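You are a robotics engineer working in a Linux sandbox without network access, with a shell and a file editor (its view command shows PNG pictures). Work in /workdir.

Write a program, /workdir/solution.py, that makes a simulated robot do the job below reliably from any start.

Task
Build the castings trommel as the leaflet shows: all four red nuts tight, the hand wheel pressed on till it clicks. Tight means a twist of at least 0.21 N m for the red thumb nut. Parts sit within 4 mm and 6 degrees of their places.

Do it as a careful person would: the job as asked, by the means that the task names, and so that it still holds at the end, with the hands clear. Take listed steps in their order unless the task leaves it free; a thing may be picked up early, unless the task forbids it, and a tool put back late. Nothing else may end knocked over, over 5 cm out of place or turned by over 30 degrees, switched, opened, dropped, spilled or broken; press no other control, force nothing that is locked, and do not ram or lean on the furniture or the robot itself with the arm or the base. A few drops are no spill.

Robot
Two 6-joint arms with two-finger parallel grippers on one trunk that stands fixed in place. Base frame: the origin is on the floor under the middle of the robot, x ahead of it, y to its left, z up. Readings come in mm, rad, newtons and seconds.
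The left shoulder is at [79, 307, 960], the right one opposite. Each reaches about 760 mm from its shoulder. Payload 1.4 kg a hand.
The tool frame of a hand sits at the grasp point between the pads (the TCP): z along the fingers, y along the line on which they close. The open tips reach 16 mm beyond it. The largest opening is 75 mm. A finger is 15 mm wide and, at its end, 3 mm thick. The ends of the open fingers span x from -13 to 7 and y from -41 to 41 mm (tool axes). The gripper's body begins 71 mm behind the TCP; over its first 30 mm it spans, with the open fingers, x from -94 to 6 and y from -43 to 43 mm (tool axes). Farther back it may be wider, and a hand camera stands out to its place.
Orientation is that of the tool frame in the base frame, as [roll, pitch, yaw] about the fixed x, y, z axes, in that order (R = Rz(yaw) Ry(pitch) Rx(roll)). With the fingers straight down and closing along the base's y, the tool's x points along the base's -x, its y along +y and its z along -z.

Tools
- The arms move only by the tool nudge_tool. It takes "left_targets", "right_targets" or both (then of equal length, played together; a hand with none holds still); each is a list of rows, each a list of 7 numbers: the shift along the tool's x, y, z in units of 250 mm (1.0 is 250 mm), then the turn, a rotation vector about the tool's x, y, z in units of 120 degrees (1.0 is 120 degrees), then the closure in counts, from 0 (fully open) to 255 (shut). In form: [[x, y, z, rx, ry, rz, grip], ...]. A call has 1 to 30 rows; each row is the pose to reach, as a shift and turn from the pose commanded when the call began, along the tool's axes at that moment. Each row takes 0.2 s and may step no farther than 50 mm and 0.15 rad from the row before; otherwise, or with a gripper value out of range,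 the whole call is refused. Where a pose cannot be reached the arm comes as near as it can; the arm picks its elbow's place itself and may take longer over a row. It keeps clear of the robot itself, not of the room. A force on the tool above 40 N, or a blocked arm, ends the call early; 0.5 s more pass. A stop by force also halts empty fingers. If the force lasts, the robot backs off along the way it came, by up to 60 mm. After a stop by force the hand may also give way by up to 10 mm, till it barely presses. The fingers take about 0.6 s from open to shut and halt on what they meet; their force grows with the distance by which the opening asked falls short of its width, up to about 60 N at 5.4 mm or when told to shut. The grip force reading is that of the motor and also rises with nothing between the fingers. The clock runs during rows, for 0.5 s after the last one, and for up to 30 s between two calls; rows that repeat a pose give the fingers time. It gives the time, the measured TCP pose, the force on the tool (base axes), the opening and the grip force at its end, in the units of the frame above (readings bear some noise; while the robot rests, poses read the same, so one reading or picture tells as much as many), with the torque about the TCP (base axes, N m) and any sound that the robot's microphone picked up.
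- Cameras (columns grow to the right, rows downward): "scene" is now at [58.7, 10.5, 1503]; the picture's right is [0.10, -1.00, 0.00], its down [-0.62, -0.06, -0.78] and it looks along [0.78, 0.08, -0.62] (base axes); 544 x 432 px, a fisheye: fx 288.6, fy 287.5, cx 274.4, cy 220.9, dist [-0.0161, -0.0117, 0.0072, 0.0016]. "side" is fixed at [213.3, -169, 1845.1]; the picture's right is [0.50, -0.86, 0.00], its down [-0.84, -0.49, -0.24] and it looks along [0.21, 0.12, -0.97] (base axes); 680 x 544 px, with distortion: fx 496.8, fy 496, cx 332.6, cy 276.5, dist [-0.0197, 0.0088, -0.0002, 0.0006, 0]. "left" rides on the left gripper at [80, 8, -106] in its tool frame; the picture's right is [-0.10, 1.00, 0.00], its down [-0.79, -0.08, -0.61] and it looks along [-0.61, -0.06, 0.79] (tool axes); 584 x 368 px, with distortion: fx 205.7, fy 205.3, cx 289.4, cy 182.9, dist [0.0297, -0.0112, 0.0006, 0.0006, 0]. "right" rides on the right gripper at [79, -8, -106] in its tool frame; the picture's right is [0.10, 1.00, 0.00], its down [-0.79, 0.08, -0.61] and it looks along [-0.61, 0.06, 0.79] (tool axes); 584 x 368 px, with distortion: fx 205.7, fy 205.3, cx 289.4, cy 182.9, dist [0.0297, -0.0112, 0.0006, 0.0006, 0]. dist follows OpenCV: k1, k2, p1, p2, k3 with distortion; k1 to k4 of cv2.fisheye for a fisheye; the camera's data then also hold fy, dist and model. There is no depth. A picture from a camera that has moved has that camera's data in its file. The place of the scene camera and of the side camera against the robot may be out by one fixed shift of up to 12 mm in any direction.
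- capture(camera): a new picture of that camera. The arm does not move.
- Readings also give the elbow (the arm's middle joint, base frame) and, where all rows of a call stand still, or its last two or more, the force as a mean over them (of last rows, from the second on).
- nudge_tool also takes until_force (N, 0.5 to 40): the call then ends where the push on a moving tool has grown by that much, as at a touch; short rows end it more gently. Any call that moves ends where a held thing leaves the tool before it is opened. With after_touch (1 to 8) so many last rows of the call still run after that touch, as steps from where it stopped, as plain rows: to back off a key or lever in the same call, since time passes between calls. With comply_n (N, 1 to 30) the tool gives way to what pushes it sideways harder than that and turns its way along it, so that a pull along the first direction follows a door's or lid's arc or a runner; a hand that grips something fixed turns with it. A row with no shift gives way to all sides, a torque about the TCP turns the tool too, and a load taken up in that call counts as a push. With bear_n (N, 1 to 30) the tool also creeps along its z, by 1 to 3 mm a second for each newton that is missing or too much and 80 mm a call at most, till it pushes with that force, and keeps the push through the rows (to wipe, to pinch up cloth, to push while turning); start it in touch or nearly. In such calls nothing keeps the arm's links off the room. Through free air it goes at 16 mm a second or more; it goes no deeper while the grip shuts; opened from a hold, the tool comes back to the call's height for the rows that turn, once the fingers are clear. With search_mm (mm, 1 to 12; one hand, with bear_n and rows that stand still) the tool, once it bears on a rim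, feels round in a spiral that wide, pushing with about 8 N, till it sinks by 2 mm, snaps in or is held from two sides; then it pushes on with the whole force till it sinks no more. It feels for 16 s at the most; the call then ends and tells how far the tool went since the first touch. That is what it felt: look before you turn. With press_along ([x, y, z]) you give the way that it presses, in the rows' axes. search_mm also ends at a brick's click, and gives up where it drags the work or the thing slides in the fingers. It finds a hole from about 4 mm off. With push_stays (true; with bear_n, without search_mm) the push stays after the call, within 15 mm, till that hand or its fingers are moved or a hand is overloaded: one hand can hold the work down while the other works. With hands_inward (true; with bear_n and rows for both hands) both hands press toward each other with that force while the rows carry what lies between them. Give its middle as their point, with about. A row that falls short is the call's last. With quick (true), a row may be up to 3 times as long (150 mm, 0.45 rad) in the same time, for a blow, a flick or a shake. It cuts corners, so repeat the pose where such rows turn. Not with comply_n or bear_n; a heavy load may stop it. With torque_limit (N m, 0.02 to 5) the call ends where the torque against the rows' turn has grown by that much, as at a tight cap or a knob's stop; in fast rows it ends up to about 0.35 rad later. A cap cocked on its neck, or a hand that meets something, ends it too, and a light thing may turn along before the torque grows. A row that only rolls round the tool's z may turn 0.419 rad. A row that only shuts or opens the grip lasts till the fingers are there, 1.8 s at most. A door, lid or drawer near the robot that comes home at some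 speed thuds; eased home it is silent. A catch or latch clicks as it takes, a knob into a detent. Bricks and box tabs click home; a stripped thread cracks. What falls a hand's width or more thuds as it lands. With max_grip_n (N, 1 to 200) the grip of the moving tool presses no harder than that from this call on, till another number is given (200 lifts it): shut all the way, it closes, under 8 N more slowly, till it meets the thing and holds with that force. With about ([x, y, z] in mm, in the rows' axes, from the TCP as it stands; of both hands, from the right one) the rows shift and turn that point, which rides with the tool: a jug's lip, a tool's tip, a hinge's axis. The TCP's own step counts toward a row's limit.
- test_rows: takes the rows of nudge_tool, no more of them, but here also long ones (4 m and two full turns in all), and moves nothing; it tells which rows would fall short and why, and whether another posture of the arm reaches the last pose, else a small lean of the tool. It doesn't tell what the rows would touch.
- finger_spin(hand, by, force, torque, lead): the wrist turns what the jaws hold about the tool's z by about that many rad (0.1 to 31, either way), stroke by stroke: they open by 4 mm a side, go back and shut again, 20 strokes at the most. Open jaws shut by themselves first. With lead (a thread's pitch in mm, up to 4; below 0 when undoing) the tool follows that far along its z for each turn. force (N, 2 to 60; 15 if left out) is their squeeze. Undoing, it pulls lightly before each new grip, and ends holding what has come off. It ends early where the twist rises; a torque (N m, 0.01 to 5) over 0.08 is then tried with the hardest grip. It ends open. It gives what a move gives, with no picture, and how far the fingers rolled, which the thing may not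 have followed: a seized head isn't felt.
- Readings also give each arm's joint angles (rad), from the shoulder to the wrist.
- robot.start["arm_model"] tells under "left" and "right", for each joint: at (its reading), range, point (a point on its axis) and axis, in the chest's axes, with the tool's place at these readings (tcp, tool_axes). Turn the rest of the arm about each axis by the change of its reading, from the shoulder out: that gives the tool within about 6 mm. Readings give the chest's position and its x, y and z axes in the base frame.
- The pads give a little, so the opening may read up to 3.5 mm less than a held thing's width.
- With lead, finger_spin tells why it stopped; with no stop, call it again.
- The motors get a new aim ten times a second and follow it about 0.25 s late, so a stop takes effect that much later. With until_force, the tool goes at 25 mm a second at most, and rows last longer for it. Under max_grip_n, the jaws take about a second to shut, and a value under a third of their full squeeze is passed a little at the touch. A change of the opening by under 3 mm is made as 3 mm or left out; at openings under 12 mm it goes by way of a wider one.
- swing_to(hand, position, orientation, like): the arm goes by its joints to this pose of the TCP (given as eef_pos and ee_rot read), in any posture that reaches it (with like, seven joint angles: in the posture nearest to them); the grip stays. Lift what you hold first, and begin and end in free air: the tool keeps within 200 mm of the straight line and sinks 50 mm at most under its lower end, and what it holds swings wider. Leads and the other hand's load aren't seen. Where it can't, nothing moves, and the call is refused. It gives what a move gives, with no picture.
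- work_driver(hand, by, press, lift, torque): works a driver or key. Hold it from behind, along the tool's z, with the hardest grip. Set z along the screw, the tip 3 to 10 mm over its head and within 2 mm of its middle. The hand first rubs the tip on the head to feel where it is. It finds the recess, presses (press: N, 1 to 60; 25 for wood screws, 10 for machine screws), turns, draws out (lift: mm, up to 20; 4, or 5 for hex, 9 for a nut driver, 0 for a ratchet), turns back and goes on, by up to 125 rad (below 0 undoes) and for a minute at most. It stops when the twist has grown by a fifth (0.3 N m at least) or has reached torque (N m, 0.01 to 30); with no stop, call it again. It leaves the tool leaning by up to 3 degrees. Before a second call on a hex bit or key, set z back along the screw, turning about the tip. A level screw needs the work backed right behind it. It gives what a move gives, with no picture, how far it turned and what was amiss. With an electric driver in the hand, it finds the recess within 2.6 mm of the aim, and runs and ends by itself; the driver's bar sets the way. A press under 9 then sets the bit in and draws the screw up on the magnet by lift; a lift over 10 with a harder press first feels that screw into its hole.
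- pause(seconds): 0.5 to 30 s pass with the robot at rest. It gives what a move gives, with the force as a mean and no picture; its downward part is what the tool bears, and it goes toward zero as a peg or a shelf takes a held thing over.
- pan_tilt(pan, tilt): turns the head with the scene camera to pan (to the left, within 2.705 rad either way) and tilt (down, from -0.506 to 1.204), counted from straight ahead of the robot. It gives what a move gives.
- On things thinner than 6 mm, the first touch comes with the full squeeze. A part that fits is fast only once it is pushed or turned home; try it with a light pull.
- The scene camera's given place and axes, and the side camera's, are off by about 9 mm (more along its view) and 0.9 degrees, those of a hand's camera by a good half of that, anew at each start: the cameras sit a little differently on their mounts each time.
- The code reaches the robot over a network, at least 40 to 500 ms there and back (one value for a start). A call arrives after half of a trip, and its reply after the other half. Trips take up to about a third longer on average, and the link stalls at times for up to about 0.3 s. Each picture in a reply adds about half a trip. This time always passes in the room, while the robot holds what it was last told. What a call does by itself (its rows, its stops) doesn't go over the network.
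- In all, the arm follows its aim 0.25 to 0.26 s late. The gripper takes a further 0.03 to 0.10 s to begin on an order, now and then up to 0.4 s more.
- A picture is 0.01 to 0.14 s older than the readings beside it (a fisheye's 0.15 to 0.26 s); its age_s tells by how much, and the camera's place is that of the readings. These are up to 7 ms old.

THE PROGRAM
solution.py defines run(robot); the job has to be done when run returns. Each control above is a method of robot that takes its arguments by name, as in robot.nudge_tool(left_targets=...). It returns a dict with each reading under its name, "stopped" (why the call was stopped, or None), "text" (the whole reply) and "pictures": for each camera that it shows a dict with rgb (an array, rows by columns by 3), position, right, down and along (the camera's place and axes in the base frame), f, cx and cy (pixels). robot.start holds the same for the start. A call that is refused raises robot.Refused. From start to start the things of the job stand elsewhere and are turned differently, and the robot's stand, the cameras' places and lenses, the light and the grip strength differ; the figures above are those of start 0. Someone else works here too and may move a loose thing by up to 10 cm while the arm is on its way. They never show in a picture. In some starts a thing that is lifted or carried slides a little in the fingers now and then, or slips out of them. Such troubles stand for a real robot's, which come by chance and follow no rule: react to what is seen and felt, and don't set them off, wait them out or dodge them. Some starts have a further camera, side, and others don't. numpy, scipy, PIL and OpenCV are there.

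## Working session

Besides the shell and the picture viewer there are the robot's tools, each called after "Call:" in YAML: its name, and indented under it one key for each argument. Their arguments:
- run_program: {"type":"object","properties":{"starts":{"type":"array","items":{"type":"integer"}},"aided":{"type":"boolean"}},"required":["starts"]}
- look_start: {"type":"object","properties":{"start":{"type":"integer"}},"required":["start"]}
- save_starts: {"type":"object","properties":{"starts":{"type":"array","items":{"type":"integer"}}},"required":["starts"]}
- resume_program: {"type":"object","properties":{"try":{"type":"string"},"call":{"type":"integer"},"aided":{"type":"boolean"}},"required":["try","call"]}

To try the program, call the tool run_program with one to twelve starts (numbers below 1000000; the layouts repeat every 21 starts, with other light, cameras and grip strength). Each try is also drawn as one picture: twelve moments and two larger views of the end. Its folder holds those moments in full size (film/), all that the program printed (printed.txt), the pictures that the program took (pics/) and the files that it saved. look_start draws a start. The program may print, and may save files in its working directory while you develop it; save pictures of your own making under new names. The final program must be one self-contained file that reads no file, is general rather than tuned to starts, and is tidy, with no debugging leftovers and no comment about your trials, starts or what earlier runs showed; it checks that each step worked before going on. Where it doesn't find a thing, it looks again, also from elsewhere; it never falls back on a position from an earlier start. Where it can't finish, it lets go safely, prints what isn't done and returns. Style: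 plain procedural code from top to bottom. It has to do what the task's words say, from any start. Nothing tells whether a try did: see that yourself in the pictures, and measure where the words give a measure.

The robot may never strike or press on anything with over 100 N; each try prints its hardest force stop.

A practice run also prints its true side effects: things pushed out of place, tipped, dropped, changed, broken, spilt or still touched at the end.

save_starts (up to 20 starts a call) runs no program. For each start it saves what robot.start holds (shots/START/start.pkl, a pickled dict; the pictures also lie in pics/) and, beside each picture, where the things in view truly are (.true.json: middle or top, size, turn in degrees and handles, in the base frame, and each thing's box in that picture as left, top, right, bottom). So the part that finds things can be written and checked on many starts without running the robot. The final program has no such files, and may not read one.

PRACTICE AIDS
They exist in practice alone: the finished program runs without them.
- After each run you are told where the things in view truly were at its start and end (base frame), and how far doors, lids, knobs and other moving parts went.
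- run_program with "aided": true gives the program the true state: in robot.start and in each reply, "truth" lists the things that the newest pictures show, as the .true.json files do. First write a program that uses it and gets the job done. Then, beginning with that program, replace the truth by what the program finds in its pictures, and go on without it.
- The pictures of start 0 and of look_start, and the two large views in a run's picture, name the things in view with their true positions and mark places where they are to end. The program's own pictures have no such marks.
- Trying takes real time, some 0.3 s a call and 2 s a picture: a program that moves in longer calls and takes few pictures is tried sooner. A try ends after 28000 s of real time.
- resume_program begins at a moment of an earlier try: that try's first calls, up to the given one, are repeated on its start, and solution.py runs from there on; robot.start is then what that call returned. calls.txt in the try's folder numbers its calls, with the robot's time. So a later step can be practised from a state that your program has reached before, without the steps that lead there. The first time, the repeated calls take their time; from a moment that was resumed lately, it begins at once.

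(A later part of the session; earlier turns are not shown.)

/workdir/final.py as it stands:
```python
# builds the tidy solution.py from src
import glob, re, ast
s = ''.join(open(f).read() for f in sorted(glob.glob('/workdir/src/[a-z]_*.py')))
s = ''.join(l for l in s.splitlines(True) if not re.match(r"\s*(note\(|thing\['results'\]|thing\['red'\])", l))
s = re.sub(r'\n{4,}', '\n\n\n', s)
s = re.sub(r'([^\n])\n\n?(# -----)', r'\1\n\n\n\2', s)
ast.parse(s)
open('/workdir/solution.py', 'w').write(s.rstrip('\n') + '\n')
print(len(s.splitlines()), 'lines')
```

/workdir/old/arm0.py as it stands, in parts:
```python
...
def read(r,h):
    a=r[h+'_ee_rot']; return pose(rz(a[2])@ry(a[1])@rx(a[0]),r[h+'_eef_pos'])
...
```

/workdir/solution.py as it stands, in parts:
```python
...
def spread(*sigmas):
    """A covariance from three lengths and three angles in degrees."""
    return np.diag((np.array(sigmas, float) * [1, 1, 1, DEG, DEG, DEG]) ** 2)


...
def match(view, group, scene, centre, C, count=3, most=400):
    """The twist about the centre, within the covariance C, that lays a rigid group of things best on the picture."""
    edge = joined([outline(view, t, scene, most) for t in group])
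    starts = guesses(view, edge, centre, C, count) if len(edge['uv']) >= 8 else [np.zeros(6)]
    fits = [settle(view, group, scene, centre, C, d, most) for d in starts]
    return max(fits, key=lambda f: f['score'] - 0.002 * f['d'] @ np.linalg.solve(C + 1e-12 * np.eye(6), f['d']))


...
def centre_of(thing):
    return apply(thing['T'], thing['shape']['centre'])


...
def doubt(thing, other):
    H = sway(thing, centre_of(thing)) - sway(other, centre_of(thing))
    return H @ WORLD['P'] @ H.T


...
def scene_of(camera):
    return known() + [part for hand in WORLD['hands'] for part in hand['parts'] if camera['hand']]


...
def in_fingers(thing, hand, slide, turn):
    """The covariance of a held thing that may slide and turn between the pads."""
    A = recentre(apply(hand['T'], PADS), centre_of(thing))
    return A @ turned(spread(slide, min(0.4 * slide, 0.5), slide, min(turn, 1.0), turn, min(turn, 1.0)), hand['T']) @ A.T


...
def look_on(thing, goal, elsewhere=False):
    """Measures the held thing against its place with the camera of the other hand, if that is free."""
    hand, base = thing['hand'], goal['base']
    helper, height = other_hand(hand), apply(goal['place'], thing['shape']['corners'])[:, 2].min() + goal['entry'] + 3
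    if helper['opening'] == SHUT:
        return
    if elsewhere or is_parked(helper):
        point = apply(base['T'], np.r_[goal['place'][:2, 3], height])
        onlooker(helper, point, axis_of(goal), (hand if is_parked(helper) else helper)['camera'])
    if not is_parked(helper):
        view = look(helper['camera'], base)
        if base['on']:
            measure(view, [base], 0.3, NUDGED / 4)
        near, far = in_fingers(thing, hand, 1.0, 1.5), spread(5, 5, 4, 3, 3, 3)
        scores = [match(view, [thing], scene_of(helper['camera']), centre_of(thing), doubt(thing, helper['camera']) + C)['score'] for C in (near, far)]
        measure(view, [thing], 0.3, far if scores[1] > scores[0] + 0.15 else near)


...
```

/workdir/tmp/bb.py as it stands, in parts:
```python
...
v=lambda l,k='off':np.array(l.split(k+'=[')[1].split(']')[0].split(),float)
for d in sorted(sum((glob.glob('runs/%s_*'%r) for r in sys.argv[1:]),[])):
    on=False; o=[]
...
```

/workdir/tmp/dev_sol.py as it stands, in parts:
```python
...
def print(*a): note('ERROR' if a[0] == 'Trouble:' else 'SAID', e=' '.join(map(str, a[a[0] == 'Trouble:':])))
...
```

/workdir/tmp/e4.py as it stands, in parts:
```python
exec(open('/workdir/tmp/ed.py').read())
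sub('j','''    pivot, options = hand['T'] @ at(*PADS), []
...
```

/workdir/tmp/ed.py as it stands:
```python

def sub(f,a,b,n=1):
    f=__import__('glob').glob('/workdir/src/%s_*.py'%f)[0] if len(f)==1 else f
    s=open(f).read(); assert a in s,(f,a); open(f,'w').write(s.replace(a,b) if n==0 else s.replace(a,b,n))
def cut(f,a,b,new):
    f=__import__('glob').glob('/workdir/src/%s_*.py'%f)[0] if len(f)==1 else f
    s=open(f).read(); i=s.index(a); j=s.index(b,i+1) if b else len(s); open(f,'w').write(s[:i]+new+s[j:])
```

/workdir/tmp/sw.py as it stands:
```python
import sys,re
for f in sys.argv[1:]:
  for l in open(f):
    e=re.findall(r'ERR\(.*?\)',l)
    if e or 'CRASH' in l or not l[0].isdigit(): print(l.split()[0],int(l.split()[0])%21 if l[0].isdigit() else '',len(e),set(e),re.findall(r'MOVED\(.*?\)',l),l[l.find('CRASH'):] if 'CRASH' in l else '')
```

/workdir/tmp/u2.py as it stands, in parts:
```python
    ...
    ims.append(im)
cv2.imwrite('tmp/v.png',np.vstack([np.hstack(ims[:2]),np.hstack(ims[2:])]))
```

```bash
cd /workdir && export OMP_NUM_THREADS=1 OPENBLAS_NUM_THREADS=1; python3 - <<'E'
exec(open('/workdir/tmp/ed.py').read())
sub('j',"""        near, far = in_fingers(thing, hand, 1.0, 1.5), spread(5, 5, 4, 3, 3, 3)
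        scores = [match(view, [thing], scene_of(helper['camera']), centre_of(thing), doubt(thing, helper['camera']) + C)['score'] for C in (near, far)]
""","""        near, far, camera = in_fingers(thing, hand, 1.0, 1.5), spread(5, 5, 4, 3, 3, 3), helper['camera']
        scores = [match(view, [thing], scene_of(camera), centre_of(thing), doubt(thing, camera) + C)['score'] for C in (near, far)]
""")
E
python3 final.py; python3 tmp/unused.py; cp solution.py old/final2.py; rm -r old/c17; cp -r src old/c17; wc -l tmp/s3.txt; pgrep -f fake3
```

```text
2393 lines
undefined ['trouble']
unused global _
unused global _
unused fn run
max line 150 0
0 tmp/s3.txt
17485
17488
```

Call:
run_program:
  starts: [1227,1228,1229,1230,1231,1232,1233,1234,1235,1236,1237,1238]
  aided: false

```text
start 1227: the program ran to its end; ended at 1764 s after 743 calls; force stops 0; side effects: none; picture: runs/023_start1227/film.png
truly, at the start (base frame, mm): trommel bed plate middle [468.0, 69.0, 810.0], turned 11.0 degrees; roller stand middle [316.0, 244.0, 775.0], turned -119.0 degrees; white brush post middle [443.0, -110.0, 796.0], turned -91.0 degrees; roller stand middle [354.0, 322.0, 775.0], turned 59.0 degrees; white brush post middle [442.0, -160.0, 796.0], turned -91.0 degrees; yellow roller middle [469.0, 246.0, 769.0], turned -90.0 degrees; yellow roller middle [468.0, 308.0, 769.0], turned -90.0 degrees; yellow roller middle [535.0, 246.0, 769.0], turned -90.0 degrees; yellow roller middle [534.0, 308.0, 769.0], turned -90.0 degrees; black catch pan middle [344.0, -362.0, 765.0], turned 124.0 degrees; orange catch pan middle [336.0, -245.0, 765.0], turned -91.0 degrees; white catch pan middle [558.0, -380.0, 764.0], turned 133.0 degrees; mesh brush middle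 [588.0, -260.0, 757.0], turned -164.0 degrees; mesh drum middle [567.0, 476.0, 851.0], turned 7.0 degrees; feed hopper middle [302.0, 449.0, 814.0], turned -172.0 degrees; red thumb nut middle [305.0, -109.0, 757.0], turned -91.0 degrees
truly, at the end (base frame, mm): trommel bed plate middle [400.0, 67.0, 810.0], turned -90.0 degrees; roller stand middle [398.0, -17.0, 780.0], turned 90.0 degrees; white brush post middle [475.0, 112.0, 801.0], turned -4.0 degrees; roller stand middle [401.0, 152.0, 780.0], turned 89.0 degrees; white brush post middle [475.0, 22.0, 801.0], turned 7.0 degrees; yellow roller middle [441.0, -19.0, 799.0], turned -90.0 degrees; yellow roller middle [443.0, 151.0, 799.0], turned -91.0 degrees; yellow roller middle [356.0, -18.0, 799.0], turned -90.0 degrees; yellow roller middle [358.0, 152.0, 799.0], turned -91.0 degrees; black catch pan middle [399.0, 100.0, 770.0], turned 90.0 degrees; orange catch pan middle [399.0, 33.0, 770.0], turned -89.0 degrees; white catch pan middle [399.0, -59.0, 770.0], turned -91.0 degrees; mesh brush middle [467.0, 67.0, 856.0], turned -89.0 degrees; mesh drum middle [399.0, 54.0, 855.0], turned -1.0 degrees; feed hopper middle [400.0, 191.0, 819.0], turned -90.0 degrees; red thumb nut middle [400.0, 152.0, 774.0], turned -53.0 degrees
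In place: stand
In place: stand
The nut is tight: the wrist reads 0.99 N m.
In place: nut
The nut is tight: the wrist reads 1.02 N m.
In place: nut
In place: roller
In place: roller
In place: roller
In place: roller
In place: black_pan
In place: orange_pan
In place: white_pan
In place: post
In place: post
In place: brush
The nut is tight: the wrist reads 0.95 N m.
In place: nut
The nut is tight: the wrist reads 1.14 N m.
In place: nut
In place: drum
In place: hopper
The wheel holds against a pull; it clicked.
In place: wheel
The trommel is built.

start 1228: the program ran to its end; ended at 2003 s after 835 calls; force stops 0; side effects: none; picture: runs/023_start1228/film.png
truly, at the start (base frame, mm): trommel bed plate middle [504.0, 24.0, 810.0], turned -170.0 degrees; roller stand middle [405.0, 249.0, 775.0], turned 20.0 degrees; white brush post middle [508.0, -147.0, 796.0], turned -90.0 degrees; roller stand middle [410.0, 492.0, 755.0], turned 88.0 degrees; white brush post middle [508.0, -197.0, 796.0], turned -90.0 degrees; yellow roller middle [515.0, 185.0, 769.0], turned -90.0 degrees; yellow roller middle [516.0, 247.0, 769.0], turned -90.0 degrees; yellow roller middle [581.0, 185.0, 769.0], turned -90.0 degrees; yellow roller middle [582.0, 247.0, 769.0], turned -90.0 degrees; black catch pan middle [402.0, -390.0, 765.0], turned -106.0 degrees; orange catch pan middle [403.0, -283.0, 765.0], turned -90.0 degrees; white catch pan middle [647.0, -417.0, 764.0], turned -30.0 degrees; mesh brush middle [652.0, -245.0, 757.0], turned -90.0 degrees; mesh drum middle [562.0, 392.0, 851.0], turned -1.0 degrees; feed hopper middle [692.0, 309.0, 805.0], turned 30.0 degrees; red thumb nut middle [340.0, -148.0, 757.0], turned 3.0 degrees
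truly, at the end (base frame, mm): trommel bed plate middle [413.0, 17.0, 810.0], turned -91.0 degrees; roller stand middle [414.0, 103.0, 780.0], turned 89.0 degrees; white brush post middle [489.0, 60.0, 801.0], turned -1.0 degrees; roller stand middle [412.0, -68.0, 780.0], turned 89.0 degrees; white brush post middle [487.0, -30.0, 801.0], turned -1.0 degrees; yellow roller middle [454.0, -67.0, 799.0], turned -91.0 degrees; yellow roller middle [457.0, 103.0, 799.0], turned -91.0 degrees; yellow roller middle [369.0, -66.0, 799.0], turned -91.0 degrees; yellow roller middle [371.0, 104.0, 799.0], turned -91.0 degrees; black catch pan middle [414.0, 53.0, 770.0], turned -91.0 degrees; orange catch pan middle [412.0, -15.0, 770.0], turned -91.0 degrees; white catch pan middle [410.0, -109.0, 770.0], turned 89.0 degrees; mesh brush middle [480.0, 15.0, 856.0], turned -91.0 degrees; mesh drum middle [413.0, 7.0, 855.0], turned -1.0 degrees; feed hopper middle [416.0, 142.0, 819.0], turned -91.0 degrees; red thumb nut middle [488.0, -29.0, 872.0], turned 69.0 degrees
In place: stand
Trouble: the stand is not where it was
In place: stand
The nut is tight: the wrist reads 1.11 N m.
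In place: nut
The nut is tight: the wrist reads 0.98 N m.
In place: nut
In place: roller
In place: roller
In place: roller
In place: roller
In place: black_pan
In place: orange_pan
In place: white_pan
In place: post
In place: post
Trouble: no hand can take the brush
In place: brush
The nut is tight: the wrist reads 0.95 N m.
In place: nut
The nut is tight: the wrist reads 1.11 N m.
In place: nut
In place: drum
In place: hopper
The wheel holds against a pull; it clicked.
In place: wheel
The trommel is built.

start 1229: the program ran to its end; ended at 1581 s after 667 calls; force stops 0; side effects: none; picture: runs/023_start1229/film.png
truly, at the start (base frame, mm): trommel bed plate middle [454.0, 18.0, 810.0], turned -89.0 degrees; roller stand middle [310.0, 217.0, 775.0], turned -90.0 degrees; white brush post middle [410.0, -177.0, 796.0], turned -90.0 degrees; roller stand middle [270.0, 285.0, 775.0], turned 96.0 degrees; white brush post middle [410.0, -227.0, 796.0], turned -90.0 degrees; yellow roller middle [421.0, 220.0, 769.0], turned -90.0 degrees; yellow roller middle [421.0, 282.0, 769.0], turned -90.0 degrees; yellow roller middle [487.0, 220.0, 769.0], turned -90.0 degrees; yellow roller middle [487.0, 282.0, 769.0], turned -90.0 degrees; black catch pan middle [315.0, -414.0, 765.0], turned 75.0 degrees; orange catch pan middle [305.0, -313.0, 765.0], turned -90.0 degrees; white catch pan middle [461.0, -433.0, 765.0], turned 53.0 degrees; mesh brush middle [571.0, -405.0, 757.0], turned 91.0 degrees; mesh drum middle [507.0, 499.0, 849.0], turned -78.0 degrees; feed hopper middle [252.0, 426.0, 814.0], turned -65.0 degrees; red thumb nut middle [272.0, -177.0, 757.0], turned -90.0 degrees
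truly, at the end (base frame, mm): trommel bed plate middle [408.0, 18.0, 810.0], turned -91.0 degrees; roller stand middle [409.0, 102.0, 780.0], turned -91.0 degrees; white brush post middle [484.0, 61.0, 801.0], turned -1.0 degrees; roller stand middle [408.0, -68.0, 780.0], turned -91.0 degrees; white brush post middle [483.0, -29.0, 801.0], turned 59.0 degrees; yellow roller middle [450.0, -68.0, 799.0], turned -91.0 degrees; yellow roller middle [452.0, 102.0, 799.0], turned -91.0 degrees; yellow roller middle [365.0, -66.0, 799.0], turned -91.0 degrees; yellow roller middle [367.0, 104.0, 799.0], turned -91.0 degrees; black catch pan middle [409.0, 50.0, 770.0], turned -91.0 degrees; orange catch pan middle [407.0, -18.0, 770.0], turned -91.0 degrees; white catch pan middle [407.0, -109.0, 770.0], turned 89.0 degrees; mesh brush middle [475.0, 16.0, 856.0], turned -89.0 degrees; mesh drum middle [408.0, 5.0, 855.0], turned 179.0 degrees; feed hopper middle [409.0, 142.0, 819.0], turned -91.0 degrees; red thumb nut middle [407.0, -67.0, 774.0], turned 144.0 degrees
In place: stand
In place: stand
The nut is tight: the wrist reads 1.00 N m.
In place: nut
The nut is tight: the wrist reads 1.11 N m.
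In place: nut
In place: roller
In place: roller
In place: roller
In place: roller
In place: black_pan
In place: orange_pan
In place: white_pan
In place: post
In place: post
In place: brush
The nut is tight: the wrist reads 0.96 N m.
In place: nut
The nut is tight: the wrist reads 1.03 N m.
In place: nut
In place: drum
In place: hopper
The wheel holds against a pull; it clicked.
In place: wheel
The trommel is built.

start 1230: the program ran to its end; ended at 1622 s after 646 calls; force stops 0; side effects: none; picture: runs/023_start1230/film.png
truly, at the start (base frame, mm): trommel bed plate middle [439.0, 70.0, 810.0], turned -91.0 degrees; roller stand middle [250.0, 236.0, 775.0], turned -158.0 degrees; white brush post middle [409.0, -133.0, 796.0], turned -89.0 degrees; roller stand middle [310.0, 329.0, 775.0], turned -90.0 degrees; white brush post middle [410.0, -183.0, 796.0], turned -89.0 degrees; yellow roller middle [421.0, 270.0, 769.0], turned -90.0 degrees; yellow roller middle [421.0, 332.0, 769.0], turned -90.0 degrees; yellow roller middle [487.0, 270.0, 769.0], turned -90.0 degrees; yellow roller middle [487.0, 332.0, 769.0], turned -90.0 degrees; black catch pan middle [254.0, -389.0, 765.0], turned -21.0 degrees; orange catch pan middle [305.0, -270.0, 765.0], turned -89.0 degrees; white catch pan middle [430.0, -392.0, 765.0], turned -116.0 degrees; mesh brush middle [554.0, -229.0, 757.0], turned -89.0 degrees; mesh drum middle [532.0, 546.0, 849.0], turned -84.0 degrees; feed hopper middle [343.0, 488.0, 814.0], turned -141.0 degrees; red thumb nut middle [490.0, -282.0, 757.0], turned -42.0 degrees
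truly, at the end (base frame, mm): trommel bed plate middle [439.0, 70.0, 810.0], turned -91.0 degrees; roller stand middle [440.0, 156.0, 780.0], turned -91.0 degrees; white brush post middle [516.0, 114.0, 801.0], turned -19.0 degrees; roller stand middle [439.0, -15.0, 780.0], turned -91.0 degrees; white brush post middle [514.0, 23.0, 801.0], turned 1.0 degrees; yellow roller middle [396.0, -14.0, 799.0], turned -91.0 degrees; yellow roller middle [397.0, 156.0, 799.0], turned -91.0 degrees; yellow roller middle [482.0, -15.0, 799.0], turned -91.0 degrees; yellow roller middle [483.0, 155.0, 799.0], turned -91.0 degrees; black catch pan middle [440.0, 103.0, 770.0], turned -91.0 degrees; orange catch pan middle [440.0, 34.0, 770.0], turned 89.0 degrees; white catch pan middle [438.0, -57.0, 770.0], turned -90.0 degrees; mesh brush middle [506.0, 69.0, 856.0], turned -90.0 degrees; mesh drum middle [439.0, 60.0, 855.0], turned 180.0 degrees; feed hopper middle [441.0, 195.0, 819.0], turned -92.0 degrees; red thumb nut middle [514.0, 24.0, 872.0], turned -51.0 degrees
In place: stand
In place: stand
The nut is tight: the wrist reads 1.05 N m.
In place: nut
The nut is tight: the wrist reads 0.96 N m.
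In place: nut
In place: roller
In place: roller
In place: roller
In place: roller
In place: black_pan
Trouble: the orange_pan does not sit in its place
In place: orange_pan
In place: white_pan
In place: post
In place: post
In place: brush
The nut is tight: the wrist reads 1.06 N m.
In place: nut
The nut is tight: the wrist reads 1.21 N m.
In place: nut
In place: drum
In place: hopper
The wheel holds against a pull; it clicked.
In place: wheel
The trommel is built.

start 1231: the program ran to its end; ended at 1882 s after 736 calls; force stops 0; side effects: none; picture: runs/023_start1231/film.png
truly, at the start (base frame, mm): trommel bed plate middle [448.0, 118.0, 810.0], turned -9.0 degrees; roller stand middle [338.0, 277.0, 773.0], turned -107.0 degrees; white brush post middle [465.0, -63.0, 796.0], turned -93.0 degrees; roller stand middle [356.0, 377.0, 775.0], turned -88.0 degrees; white brush post middle [462.0, -113.0, 796.0], turned -93.0 degrees; yellow roller middle [469.0, 321.0, 769.0], turned -88.0 degrees; yellow roller middle [467.0, 383.0, 769.0], turned -88.0 degrees; yellow roller middle [535.0, 323.0, 769.0], turned -88.0 degrees; yellow roller middle [533.0, 385.0, 769.0], turned -88.0 degrees; black catch pan middle [333.0, -316.0, 765.0], turned 36.0 degrees; orange catch pan middle [353.0, -194.0, 765.0], turned -93.0 degrees; white catch pan middle [456.0, -333.0, 764.0], turned -9.0 degrees; mesh brush middle [603.0, -277.0, 757.0], turned -103.0 degrees; mesh drum middle [511.0, 515.0, 851.0], turned -73.0 degrees; feed hopper middle [313.0, 507.0, 814.0], turned -61.0 degrees; red thumb nut middle [339.0, -70.0, 757.0], turned 70.0 degrees
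truly, at the end (base frame, mm): trommel bed plate middle [410.0, 126.0, 810.0], turned -89.0 degrees; roller stand middle [413.0, 41.0, 780.0], turned -89.0 degrees; white brush post middle [485.0, 173.0, 801.0], turned -13.0 degrees; roller stand middle [408.0, 211.0, 780.0], turned -89.0 degrees; white brush post middle [487.0, 82.0, 801.0], turned 2.0 degrees; yellow roller middle [455.0, 42.0, 799.0], turned -89.0 degrees; yellow roller middle [451.0, 211.0, 799.0], turned -89.0 degrees; yellow roller middle [370.0, 40.0, 799.0], turned -89.0 degrees; yellow roller middle [366.0, 210.0, 799.0], turned -89.0 degrees; black catch pan middle [411.0, 160.0, 770.0], turned 92.0 degrees; orange catch pan middle [410.0, 93.0, 770.0], turned -89.0 degrees; white catch pan middle [414.0, 0.0, 770.0], turned -88.0 degrees; mesh brush middle [476.0, 126.0, 856.0], turned -89.0 degrees; mesh drum middle [411.0, 114.0, 855.0], turned -178.0 degrees; feed hopper middle [407.0, 249.0, 819.0], turned -89.0 degrees; red thumb nut middle [409.0, 211.0, 774.0], turned 15.0 degrees
In place: stand
In place: stand
The nut is tight: the wrist reads 0.99 N m.
In place: nut
The nut is tight: the wrist reads 1.02 N m.
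In place: nut
In place: roller
In place: roller
In place: roller
In place: roller
In place: black_pan
In place: orange_pan
In place: white_pan
In place: post
In place: post
In place: brush
The nut is tight: the wrist reads 0.99 N m.
In place: nut
The nut is tight: the wrist reads 1.16 N m.
In place: nut
In place: drum
In place: hopper
The wheel holds against a pull; it clicked.
In place: wheel
The trommel is built.

start 1232: the program ran to its end; ended at 1815 s after 724 calls; force stops 0; side effects: none; picture: runs/023_start1232/film.png
truly, at the start (base frame, mm): trommel bed plate middle [530.0, 20.0, 810.0], turned -90.0 degrees; roller stand middle [564.0, 412.0, 775.0], turned -176.0 degrees; white brush post middle [514.0, -183.0, 796.0], turned -91.0 degrees; roller stand middle [394.0, 300.0, 775.0], turned -115.0 degrees; white brush post middle [512.0, -233.0, 796.0], turned -91.0 degrees; yellow roller middle [527.0, 242.0, 769.0], turned -86.0 degrees; yellow roller middle [522.0, 303.0, 769.0], turned -86.0 degrees; yellow roller middle [593.0, 247.0, 769.0], turned -86.0 degrees; yellow roller middle [588.0, 309.0, 769.0], turned -86.0 degrees; black catch pan middle [403.0, -407.0, 765.0], turned -91.0 degrees; orange catch pan middle [406.0, -317.0, 765.0], turned -91.0 degrees; white catch pan middle [556.0, -438.0, 765.0], turned 103.0 degrees; mesh brush middle [655.0, -285.0, 757.0], turned -91.0 degrees; mesh drum middle [661.0, 419.0, 851.0], turned 88.0 degrees; feed hopper middle [396.0, 448.0, 814.0], turned -117.0 degrees; red thumb nut middle [558.0, -221.0, 757.0], turned 8.0 degrees
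truly, at the end (base frame, mm): trommel bed plate middle [412.0, 24.0, 810.0], turned -89.0 degrees; roller stand middle [414.0, -61.0, 780.0], turned 91.0 degrees; white brush post middle [487.0, 70.0, 801.0], turned 1.0 degrees; roller stand middle [411.0, 109.0, 780.0], turned -89.0 degrees; white brush post middle [489.0, -19.0, 801.0], turned 18.0 degrees; yellow roller middle [456.0, -60.0, 799.0], turned -89.0 degrees; yellow roller middle [454.0, 110.0, 799.0], turned -89.0 degrees; yellow roller middle [371.0, -61.0, 799.0], turned -89.0 degrees; yellow roller middle [368.0, 109.0, 799.0], turned -89.0 degrees; black catch pan middle [413.0, 57.0, 770.0], turned 91.0 degrees; orange catch pan middle [413.0, -9.0, 770.0], turned -90.0 degrees; white catch pan middle [415.0, -102.0, 770.0], turned 91.0 degrees; mesh brush middle [479.0, 26.0, 856.0], turned -87.0 degrees; mesh drum middle [413.0, 13.0, 855.0], turned 1.0 degrees; feed hopper middle [410.0, 149.0, 819.0], turned -89.0 degrees; red thumb nut middle [488.0, 71.0, 872.0], turned -46.0 degrees
Trouble: the stand is not where it was
In place: stand
In place: stand
The nut is tight: the wrist reads 0.95 N m.
In place: nut
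The nut is tight: the wrist reads 0.97 N m.
In place: nut
In place: roller
In place: roller
In place: roller
Trouble: the fingers did not lift the roller
In place: roller
In place: black_pan
In place: orange_pan
In place: white_pan
In place: post
In place: post
In place: brush
The nut is tight: the wrist reads 0.96 N m.
In place: nut
The nut is tight: the wrist reads 0.99 N m.
In place: nut
In place: drum
In place: hopper
The wheel holds against a pull; it clicked.
In place: wheel
The trommel is built.

start 1233: the program ran to its end; ended at 1788 s after 765 calls; force stops 0; side effects: none; picture: runs/023_start1233/film.png
truly, at the start (base frame, mm): trommel bed plate middle [505.0, -72.0, 810.0], turned -170.0 degrees; roller stand middle [372.0, 133.0, 774.0], turned 8.0 degrees; white brush post middle [510.0, -227.0, 796.0], turned -90.0 degrees; roller stand middle [409.0, 244.0, 775.0], turned -100.0 degrees; white brush post middle [510.0, -277.0, 796.0], turned -90.0 degrees; yellow roller middle [514.0, 180.0, 769.0], turned -87.0 degrees; yellow roller middle [511.0, 242.0, 769.0], turned -87.0 degrees; yellow roller middle [580.0, 184.0, 769.0], turned -87.0 degrees; yellow roller middle [577.0, 246.0, 769.0], turned -87.0 degrees; black catch pan middle [398.0, -498.0, 763.0], turned -98.0 degrees; orange catch pan middle [405.0, -363.0, 765.0], turned -90.0 degrees; white catch pan middle [540.0, -484.0, 765.0], turned -14.0 degrees; mesh brush middle [654.0, -325.0, 757.0], turned -90.0 degrees; mesh drum middle [541.0, 357.0, 851.0], turned -168.0 degrees; feed hopper middle [331.0, 361.0, 814.0], turned 164.0 degrees; red thumb nut middle [589.0, -269.0, 757.0], turned 15.0 degrees
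truly, at the end (base frame, mm): trommel bed plate middle [414.0, -21.0, 810.0], turned -92.0 degrees; roller stand middle [410.0, -106.0, 780.0], turned 88.0 degrees; white brush post middle [491.0, 22.0, 801.0], turned -33.0 degrees; roller stand middle [416.0, 64.0, 780.0], turned -93.0 degrees; white brush post middle [489.0, -68.0, 801.0], turned 13.0 degrees; yellow roller middle [453.0, -106.0, 799.0], turned -92.0 degrees; yellow roller middle [459.0, 64.0, 799.0], turned -93.0 degrees; yellow roller middle [368.0, -103.0, 799.0], turned -92.0 degrees; yellow roller middle [374.0, 67.0, 799.0], turned -92.0 degrees; black catch pan middle [416.0, 12.0, 770.0], turned 88.0 degrees; orange catch pan middle [415.0, -55.0, 770.0], turned 88.0 degrees; white catch pan middle [411.0, -147.0, 770.0], turned 88.0 degrees; mesh brush middle [482.0, -24.0, 856.0], turned -92.0 degrees; mesh drum middle [413.0, -30.0, 855.0], turned 178.0 degrees; feed hopper middle [418.0, 104.0, 819.0], turned -92.0 degrees; red thumb nut middle [492.0, 22.0, 872.0], turned -3.0 degrees
In place: stand
In place: stand
The nut is tight: the wrist reads 0.97 N m.
In place: nut
The nut is tight: the wrist reads 0.95 N m.
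In place: nut
In place: roller
In place: roller
In place: roller
In place: roller
In place: black_pan
In place: orange_pan
In place: white_pan
In place: post
In place: post
In place: brush
The nut is tight: the wrist reads 1.02 N m.
In place: nut
Trouble: the nut lies the other way round
The nut is tight: the wrist reads 0.98 N m.
In place: nut
In place: drum
In place: hopper
The wheel holds against a pull; it clicked.
In place: wheel
The trommel is built.

start 1234: the program ran to its end; ended at 1786 s after 684 calls; force stops 0; side effects: none; picture: runs/023_start1234/film.png
truly, at the start (base frame, mm): trommel bed plate middle [451.0, -15.0, 810.0], turned -168.0 degrees; roller stand middle [449.0, 470.0, 775.0], turned 176.0 degrees; white brush post middle [460.0, -177.0, 796.0], turned -90.0 degrees; roller stand middle [274.0, 320.0, 773.0], turned -18.0 degrees; white brush post middle [460.0, -227.0, 796.0], turned -90.0 degrees; yellow roller middle [467.0, 230.0, 769.0], turned -90.0 degrees; yellow roller middle [467.0, 292.0, 769.0], turned -90.0 degrees; yellow roller middle [533.0, 230.0, 769.0], turned -90.0 degrees; yellow roller middle [533.0, 292.0, 769.0], turned -90.0 degrees; black catch pan middle [354.0, -432.0, 765.0], turned 105.0 degrees; orange catch pan middle [355.0, -313.0, 765.0], turned -90.0 degrees; white catch pan middle [495.0, -412.0, 765.0], turned -90.0 degrees; mesh brush middle [617.0, -329.0, 757.0], turned 110.0 degrees; mesh drum middle [615.0, 416.0, 851.0], turned -96.0 degrees; feed hopper middle [361.0, 453.0, 814.0], turned -51.0 degrees; red thumb nut middle [298.0, -171.0, 757.0], turned -84.0 degrees
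truly, at the end (base frame, mm): trommel bed plate middle [428.0, 25.0, 810.0], turned -89.0 degrees; roller stand middle [429.0, -60.0, 780.0], turned 91.0 degrees; white brush post middle [502.0, 70.0, 801.0], turned 1.0 degrees; roller stand middle [427.0, 109.0, 780.0], turned -89.0 degrees; white brush post middle [503.0, -20.0, 801.0], turned 16.0 degrees; yellow roller middle [472.0, -59.0, 799.0], turned -89.0 degrees; yellow roller middle [469.0, 111.0, 799.0], turned -89.0 degrees; yellow roller middle [387.0, -60.0, 799.0], turned -89.0 degrees; yellow roller middle [384.0, 109.0, 799.0], turned -89.0 degrees; black catch pan middle [426.0, 58.0, 770.0], turned 91.0 degrees; orange catch pan middle [428.0, -11.0, 770.0], turned 91.0 degrees; white catch pan middle [431.0, -102.0, 770.0], turned -89.0 degrees; mesh brush middle [495.0, 25.0, 856.0], turned -88.0 degrees; mesh drum middle [428.0, 12.0, 855.0], turned -179.0 degrees; feed hopper middle [425.0, 148.0, 819.0], turned -89.0 degrees; red thumb nut middle [427.0, 110.0, 774.0], turned -153.0 degrees
In place: stand
In place: stand
The nut is tight: the wrist reads 1.08 N m.
In place: nut
The nut is tight: the wrist reads 1.04 N m.
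In place: nut
In place: roller
In place: roller
In place: roller
In place: roller
In place: black_pan
In place: orange_pan
In place: white_pan
In place: post
In place: post
In place: brush
The nut is tight: the wrist reads 1.06 N m.
In place: nut
The nut is tight: the wrist reads 0.96 N m.
In place: nut
In place: drum
In place: hopper
The wheel holds against a pull; it clicked.
In place: wheel
The trommel is built.

start 1235: the program ran to its end; ended at 1831 s after 723 calls; force stops 0; side effects: none; picture: runs/023_start1235/film.png
truly, at the start (base frame, mm): trommel bed plate middle [402.0, 89.0, 810.0], turned 168.0 degrees; roller stand middle [258.0, 273.0, 775.0], turned -124.0 degrees; white brush post middle [403.0, -127.0, 796.0], turned -88.0 degrees; roller stand middle [572.0, 384.0, 775.0], turned 89.0 degrees; white brush post middle [405.0, -177.0, 796.0], turned -88.0 degrees; yellow roller middle [418.0, 260.0, 769.0], turned -92.0 degrees; yellow roller middle [419.0, 322.0, 769.0], turned -92.0 degrees; yellow roller middle [484.0, 258.0, 769.0], turned -92.0 degrees; yellow roller middle [485.0, 320.0, 769.0], turned -92.0 degrees; black catch pan middle [280.0, -377.0, 765.0], turned 159.0 degrees; orange catch pan middle [304.0, -267.0, 765.0], turned -88.0 degrees; white catch pan middle [547.0, -360.0, 765.0], turned -119.0 degrees; mesh brush middle [551.0, -219.0, 757.0], turned -88.0 degrees; mesh drum middle [527.0, 504.0, 851.0], turned -97.0 degrees; feed hopper middle [288.0, 432.0, 814.0], turned -32.0 degrees; red thumb nut middle [329.0, -130.0, 757.0], turned 29.0 degrees
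truly, at the end (base frame, mm): trommel bed plate middle [415.0, 61.0, 810.0], turned -89.0 degrees; roller stand middle [413.0, 146.0, 780.0], turned 91.0 degrees; white brush post middle [489.0, 107.0, 801.0], turned -14.0 degrees; roller stand middle [417.0, -24.0, 780.0], turned 92.0 degrees; white brush post middle [491.0, 17.0, 801.0], turned 2.0 degrees; yellow roller middle [374.0, -26.0, 799.0], turned -88.0 degrees; yellow roller middle [370.0, 144.0, 799.0], turned -89.0 degrees; yellow roller middle [460.0, -24.0, 799.0], turned -88.0 degrees; yellow roller middle [456.0, 146.0, 799.0], turned -89.0 degrees; black catch pan middle [413.0, 94.0, 770.0], turned -88.0 degrees; orange catch pan middle [416.0, 29.0, 770.0], turned -89.0 degrees; white catch pan middle [417.0, -66.0, 770.0], turned -89.0 degrees; mesh brush middle [482.0, 61.0, 856.0], turned -88.0 degrees; mesh drum middle [415.0, 47.0, 855.0], turned -179.0 degrees; feed hopper middle [412.0, 186.0, 819.0], turned -89.0 degrees; red thumb nut middle [413.0, 146.0, 774.0], turned -13.0 degrees
In place: stand
In place: stand
The nut is tight: the wrist reads 1.14 N m.
In place: nut
The nut is tight: the wrist reads 1.00 N m.
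In place: nut
In place: roller
In place: roller
In place: roller
In place: roller
In place: black_pan
In place: orange_pan
In place: white_pan
In place: post
In place: post
In place: brush
The nut is tight: the wrist reads 0.97 N m.
In place: nut
The nut is tight: the wrist reads 1.35 N m.
In place: nut
In place: drum
In place: hopper
The wheel holds against a pull; it clicked.
In place: wheel
The trommel is built.

start 1236: the program ran to its end; ended at 2109 s after 812 calls; force stops 0; side effects: none; picture: runs/023_start1236/film.png
truly, at the start (base frame, mm): trommel bed plate middle [514.0, 128.0, 810.0], turned 154.0 degrees; roller stand middle [397.0, 572.0, 775.0], turned -83.0 degrees; white brush post middle [512.0, -64.0, 796.0], turned -90.0 degrees; roller stand middle [395.0, 366.0, 775.0], turned 50.0 degrees; white brush post middle [512.0, -114.0, 796.0], turned -90.0 degrees; yellow roller middle [521.0, 320.0, 769.0], turned -90.0 degrees; yellow roller middle [521.0, 382.0, 769.0], turned -90.0 degrees; yellow roller middle [587.0, 320.0, 769.0], turned -90.0 degrees; yellow roller middle [587.0, 382.0, 769.0], turned -90.0 degrees; black catch pan middle [408.0, -290.0, 765.0], turned -90.0 degrees; orange catch pan middle [408.0, -200.0, 765.0], turned -90.0 degrees; white catch pan middle [575.0, -309.0, 765.0], turned 109.0 degrees; mesh brush middle [656.0, -161.0, 757.0], turned -90.0 degrees; mesh drum middle [627.0, 598.0, 849.0], turned 153.0 degrees; feed hopper middle [746.0, 492.0, 764.0], turned -74.0 degrees; red thumb nut middle [509.0, -236.0, 757.0], turned -136.0 degrees
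truly, at the end (base frame, mm): trommel bed plate middle [419.0, 122.0, 810.0], turned -90.0 degrees; roller stand middle [419.0, 36.0, 780.0], turned -90.0 degrees; white brush post middle [494.0, 167.0, 801.0], turned -3.0 degrees; roller stand middle [419.0, 207.0, 780.0], turned 90.0 degrees; white brush post middle [495.0, 76.0, 801.0], turned 0.0 degrees; yellow roller middle [462.0, 37.0, 799.0], turned -90.0 degrees; yellow roller middle [461.0, 207.0, 799.0], turned -89.0 degrees; yellow roller middle [377.0, 37.0, 799.0], turned -90.0 degrees; yellow roller middle [376.0, 207.0, 799.0], turned -90.0 degrees; black catch pan middle [419.0, 154.0, 770.0], turned -91.0 degrees; orange catch pan middle [418.0, 86.0, 770.0], turned -91.0 degrees; white catch pan middle [420.0, -4.0, 770.0], turned 90.0 degrees; mesh brush middle [486.0, 123.0, 856.0], turned -89.0 degrees; mesh drum middle [419.0, 109.0, 855.0], turned 0.0 degrees; feed hopper middle [418.0, 246.0, 819.0], turned -90.0 degrees; red thumb nut middle [495.0, 77.0, 872.0], turned 104.0 degrees
In place: stand
In place: stand
The nut is tight: the wrist reads 1.13 N m.
In place: nut
The nut is tight: the wrist reads 0.98 N m.
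In place: nut
In place: roller
In place: roller
In place: roller
In place: roller
In place: black_pan
In place: orange_pan
In place: white_pan
In place: post
In place: post
Trouble: the brush has swung too far in the fingers
In place: brush
The nut is tight: the wrist reads 0.99 N m.
In place: nut
The nut is tight: the wrist reads 1.02 N m.
In place: nut
In place: drum
In place: hopper
The wheel holds against a pull; it clicked.
In place: wheel
The trommel is built.

start 1237: the program ran to its end; ended at 1806 s after 690 calls; force stops 0; side effects: none; picture: runs/023_start1237/film.png
truly, at the start (base frame, mm): trommel bed plate middle [385.0, 149.0, 810.0], turned 177.0 degrees; roller stand middle [299.0, 303.0, 775.0], turned -90.0 degrees; white brush post middle [397.0, -62.0, 796.0], turned -87.0 degrees; roller stand middle [263.0, 407.0, 775.0], turned 63.0 degrees; white brush post middle [400.0, -112.0, 796.0], turned -87.0 degrees; yellow roller middle [410.0, 305.0, 769.0], turned -90.0 degrees; yellow roller middle [411.0, 367.0, 769.0], turned -90.0 degrees; yellow roller middle [476.0, 305.0, 769.0], turned -90.0 degrees; yellow roller middle [477.0, 367.0, 769.0], turned -90.0 degrees; black catch pan middle [304.0, -293.0, 765.0], turned -87.0 degrees; orange catch pan middle [299.0, -203.0, 765.0], turned -87.0 degrees; white catch pan middle [468.0, -330.0, 763.0], turned -95.0 degrees; mesh brush middle [546.0, -153.0, 757.0], turned -87.0 degrees; mesh drum middle [550.0, 500.0, 851.0], turned -173.0 degrees; feed hopper middle [385.0, 472.0, 814.0], turned -96.0 degrees; red thumb nut middle [245.0, -112.0, 757.0], turned 58.0 degrees
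truly, at the end (base frame, mm): trommel bed plate middle [399.0, 117.0, 810.0], turned -86.0 degrees; roller stand middle [393.0, 201.0, 780.0], turned -86.0 degrees; white brush post middle [472.0, 167.0, 801.0], turned 5.0 degrees; roller stand middle [404.0, 32.0, 780.0], turned 94.0 degrees; white brush post middle [478.0, 77.0, 801.0], turned 4.0 degrees; yellow roller middle [362.0, 29.0, 799.0], turned -86.0 degrees; yellow roller middle [350.0, 199.0, 799.0], turned -86.0 degrees; yellow roller middle [447.0, 35.0, 799.0], turned -86.0 degrees; yellow roller middle [435.0, 204.0, 799.0], turned -86.0 degrees; black catch pan middle [396.0, 151.0, 770.0], turned -85.0 degrees; orange catch pan middle [400.0, 83.0, 770.0], turned -85.0 degrees; white catch pan middle [408.0, -9.0, 770.0], turned -85.0 degrees; mesh brush middle [466.0, 122.0, 856.0], turned -87.0 degrees; mesh drum middle [399.0, 104.0, 855.0], turned -176.0 degrees; feed hopper middle [390.0, 241.0, 819.0], turned -87.0 degrees; red thumb nut middle [472.0, 166.0, 872.0], turned 56.0 degrees
In place: stand
In place: stand
The nut is tight: the wrist reads 1.02 N m.
In place: nut
The nut is tight: the wrist reads 1.08 N m.
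In place: nut
In place: roller
In place: roller
In place: roller
In place: roller
In place: black_pan
In place: orange_pan
In place: white_pan
In place: post
In place: post
In place: brush
The nut is tight: the wrist reads 0.96 N m.
In place: nut
The nut is tight: the wrist reads 1.00 N m.
In place: nut
In place: drum
In place: hopper
The wheel holds against a pull; it clicked.
In place: wheel
The trommel is built.

start 1238: the program ran to its end; ended at 1859 s after 693 calls; force stops 0; side effects: none; picture: runs/023_start1238/film.png
truly, at the start (base frame, mm): trommel bed plate middle [581.0, 68.0, 810.0], turned -88.0 degrees; roller stand middle [466.0, 440.0, 775.0], turned -175.0 degrees; white brush post middle [510.0, -127.0, 796.0], turned -90.0 degrees; roller stand middle [373.0, 315.0, 775.0], turned -149.0 degrees; white brush post middle [510.0, -177.0, 796.0], turned -90.0 degrees; yellow roller middle [515.0, 283.0, 769.0], turned -92.0 degrees; yellow roller middle [518.0, 345.0, 769.0], turned -92.0 degrees; yellow roller middle [581.0, 280.0, 769.0], turned -92.0 degrees; yellow roller middle [584.0, 342.0, 769.0], turned -92.0 degrees; black catch pan middle [405.0, -353.0, 765.0], turned -90.0 degrees; orange catch pan middle [405.0, -263.0, 765.0], turned -90.0 degrees; white catch pan middle [587.0, -377.0, 765.0], turned -19.0 degrees; mesh brush middle [673.0, -237.0, 757.0], turned 157.0 degrees; mesh drum middle [593.0, 528.0, 851.0], turned 127.0 degrees; feed hopper middle [359.0, 461.0, 814.0], turned -116.0 degrees; red thumb nut middle [423.0, -162.0, 757.0], turned -78.0 degrees
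truly, at the end (base frame, mm): trommel bed plate middle [436.0, 74.0, 810.0], turned -88.0 degrees; roller stand middle [440.0, -10.0, 780.0], turned 92.0 degrees; white brush post middle [510.0, 122.0, 801.0], turned -28.0 degrees; roller stand middle [434.0, 159.0, 780.0], turned -88.0 degrees; white brush post middle [514.0, 32.0, 801.0], turned 16.0 degrees; yellow roller middle [482.0, -9.0, 799.0], turned -88.0 degrees; yellow roller middle [477.0, 161.0, 799.0], turned -88.0 degrees; yellow roller middle [397.0, -11.0, 799.0], turned -88.0 degrees; yellow roller middle [392.0, 159.0, 799.0], turned -88.0 degrees; black catch pan middle [437.0, 108.0, 770.0], turned 92.0 degrees; orange catch pan middle [438.0, 40.0, 770.0], turned 92.0 degrees; white catch pan middle [442.0, -51.0, 770.0], turned 93.0 degrees; mesh brush middle [504.0, 77.0, 856.0], turned -88.0 degrees; mesh drum middle [437.0, 62.0, 855.0], turned 2.0 degrees; feed hopper middle [432.0, 199.0, 819.0], turned -88.0 degrees; red thumb nut middle [434.0, 159.0, 774.0], turned -164.0 degrees
In place: stand
In place: stand
The nut is tight: the wrist reads 1.02 N m.
In place: nut
The nut is tight: the wrist reads 0.96 N m.
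In place: nut
In place: roller
In place: roller
In place: roller
In place: roller
In place: black_pan
In place: orange_pan
In place: white_pan
In place: post
In place: post
In place: brush
The nut is tight: the wrist reads 1.01 N m.
In place: nut
The nut is tight: the wrist reads 1.12 N m.
In place: nut
In place: drum
In place: hopper
The wheel holds against a pull; it clicked.
In place: wheel
The trommel is built.
```

```bash
cd /workdir; export OMP_NUM_THREADS=1; wc -l tmp/s3.txt; python3 tmp/sw.py tmp/s3.txt; ls runs/023_start1227 runs/023_start1227/film; ls runs/023_start1227/pics | tail -5; python3 -c "
import cv2,glob
for f in sorted(glob.glob('runs/023_start1227/film/*'))[-3:]: print(f,cv2.imread(f).shape)"
```

```text
83 tmp/s3.txt
2266 19 1 {'ERR(no clear way for the left arm)'} ['MOVED(wheel@498,-197)'] 
runs/023_start1227:
calls.txt
film
film.png
pics
printed.txt
solution.py

runs/023_start1227/film:
00_0s.png
01_46s.png
02_123s.png
03_246s.png
04_367s.png
05_578s.png
06_796s.png
07_888s.png
08_1032s.png
09_1311s.png
10_1516s.png
11_1764s.png
767_right.png
783_left.json
783_left.png
786_left.json
786_left.png
runs/023_start1227/film/09_1311s.png (400, 640, 3)
runs/023_start1227/film/10_1516s.png (400, 640, 3)
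runs/023_start1227/film/11_1764s.png (400, 640, 3)
```

View /workdir/runs/023_start1228/film.png

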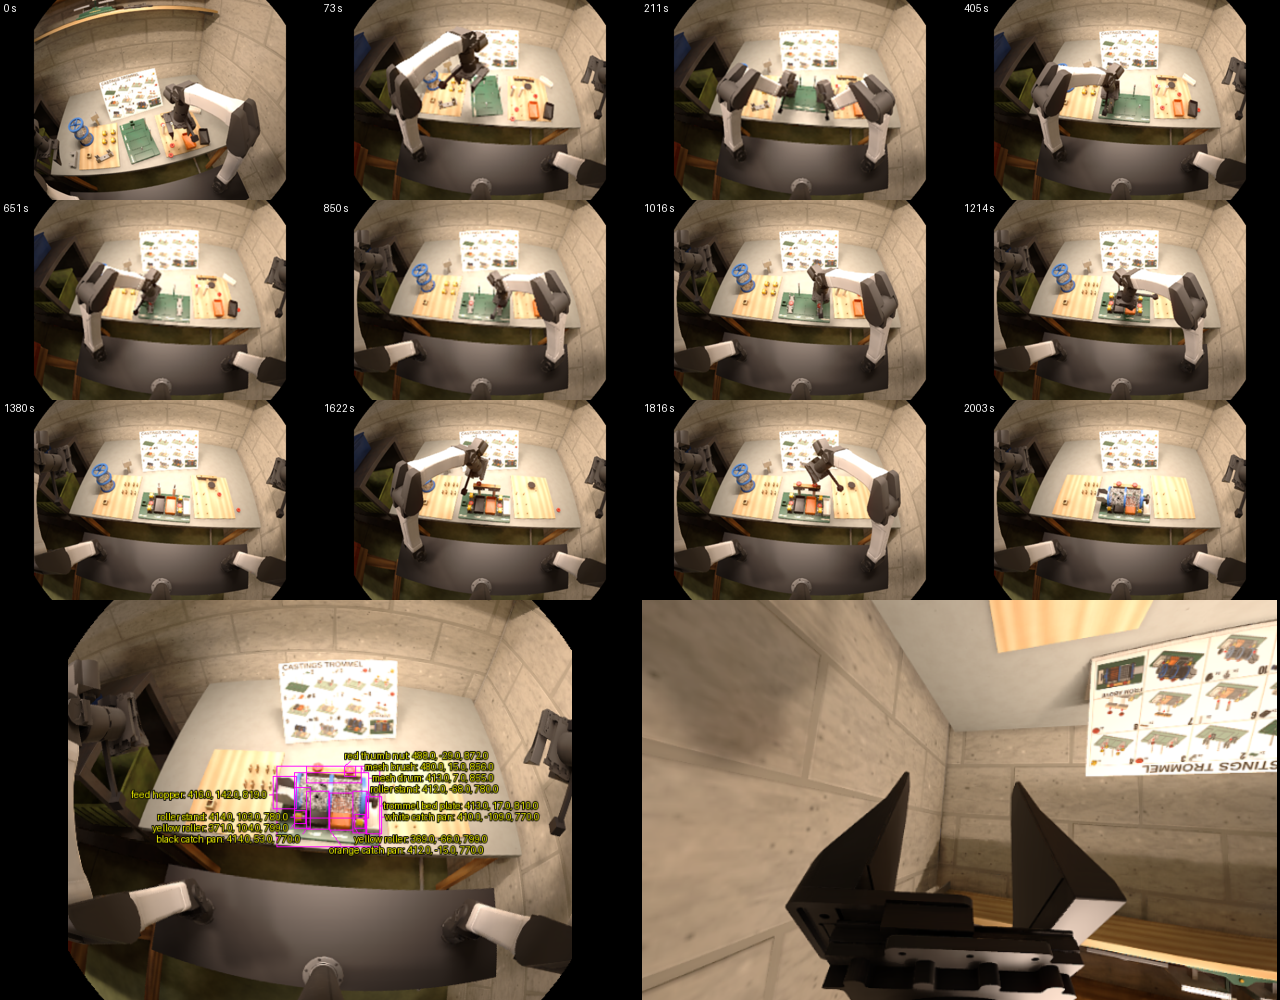

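```bash
cd /workdir && cat > tmp/ends.py <<'E'
import cv2,glob,sys,numpy as np
A=[];B=[]
for d in sorted(glob.glob('runs/%s_*'%sys.argv[1])):
    im=cv2.imread(sorted(glob.glob(d+'/film/*'))[-1]); hsv=cv2.cvtColor(im,cv2.COLOR_BGR2HSV)
    m=(abs(hsv[...,0].astype(int)-108)<12)&(hsv[...,1]>70)&(hsv[...,2]>70); m[:150]=0; m[:,:200]=0; m[:,450:]=0
    y,x=np.median(np.argwhere(m),0).astype(int)
    c=cv2.resize(im[y-42:y+48,x-72:x+72],None,fx=2.6,fy=2.6,interpolation=cv2.INTER_CUBIC); cv2.putText(c,d[-4:],(3,16),0,.55,(0,0,0),2); A.append(c)
    p=cv2.imread(sorted(glob.glob(d+'/pics/*left.png'),key=lambda f:int(f.split('/')[-1].split('_')[0]))[-1])[::-1,::-1]; B.append(cv2.resize(p,c.shape[1::-1],interpolation=cv2.INTER_AREA))
cv2.imwrite('tmp/v.png',np.vstack([np.hstack(L[i:i+4]) for L in (A,B) for i in (0,4,8)]))
E
python3 tmp/ends.py 023; grep -l -i "thud\|crack" runs/023_*/calls.txt; head -3 runs/023_start1227/calls.txt | cut -c1-200
```

```text
1 3.8 s nudge_tool
2 7.6 s nudge_tool
3 9.0 s pan_tilt
```

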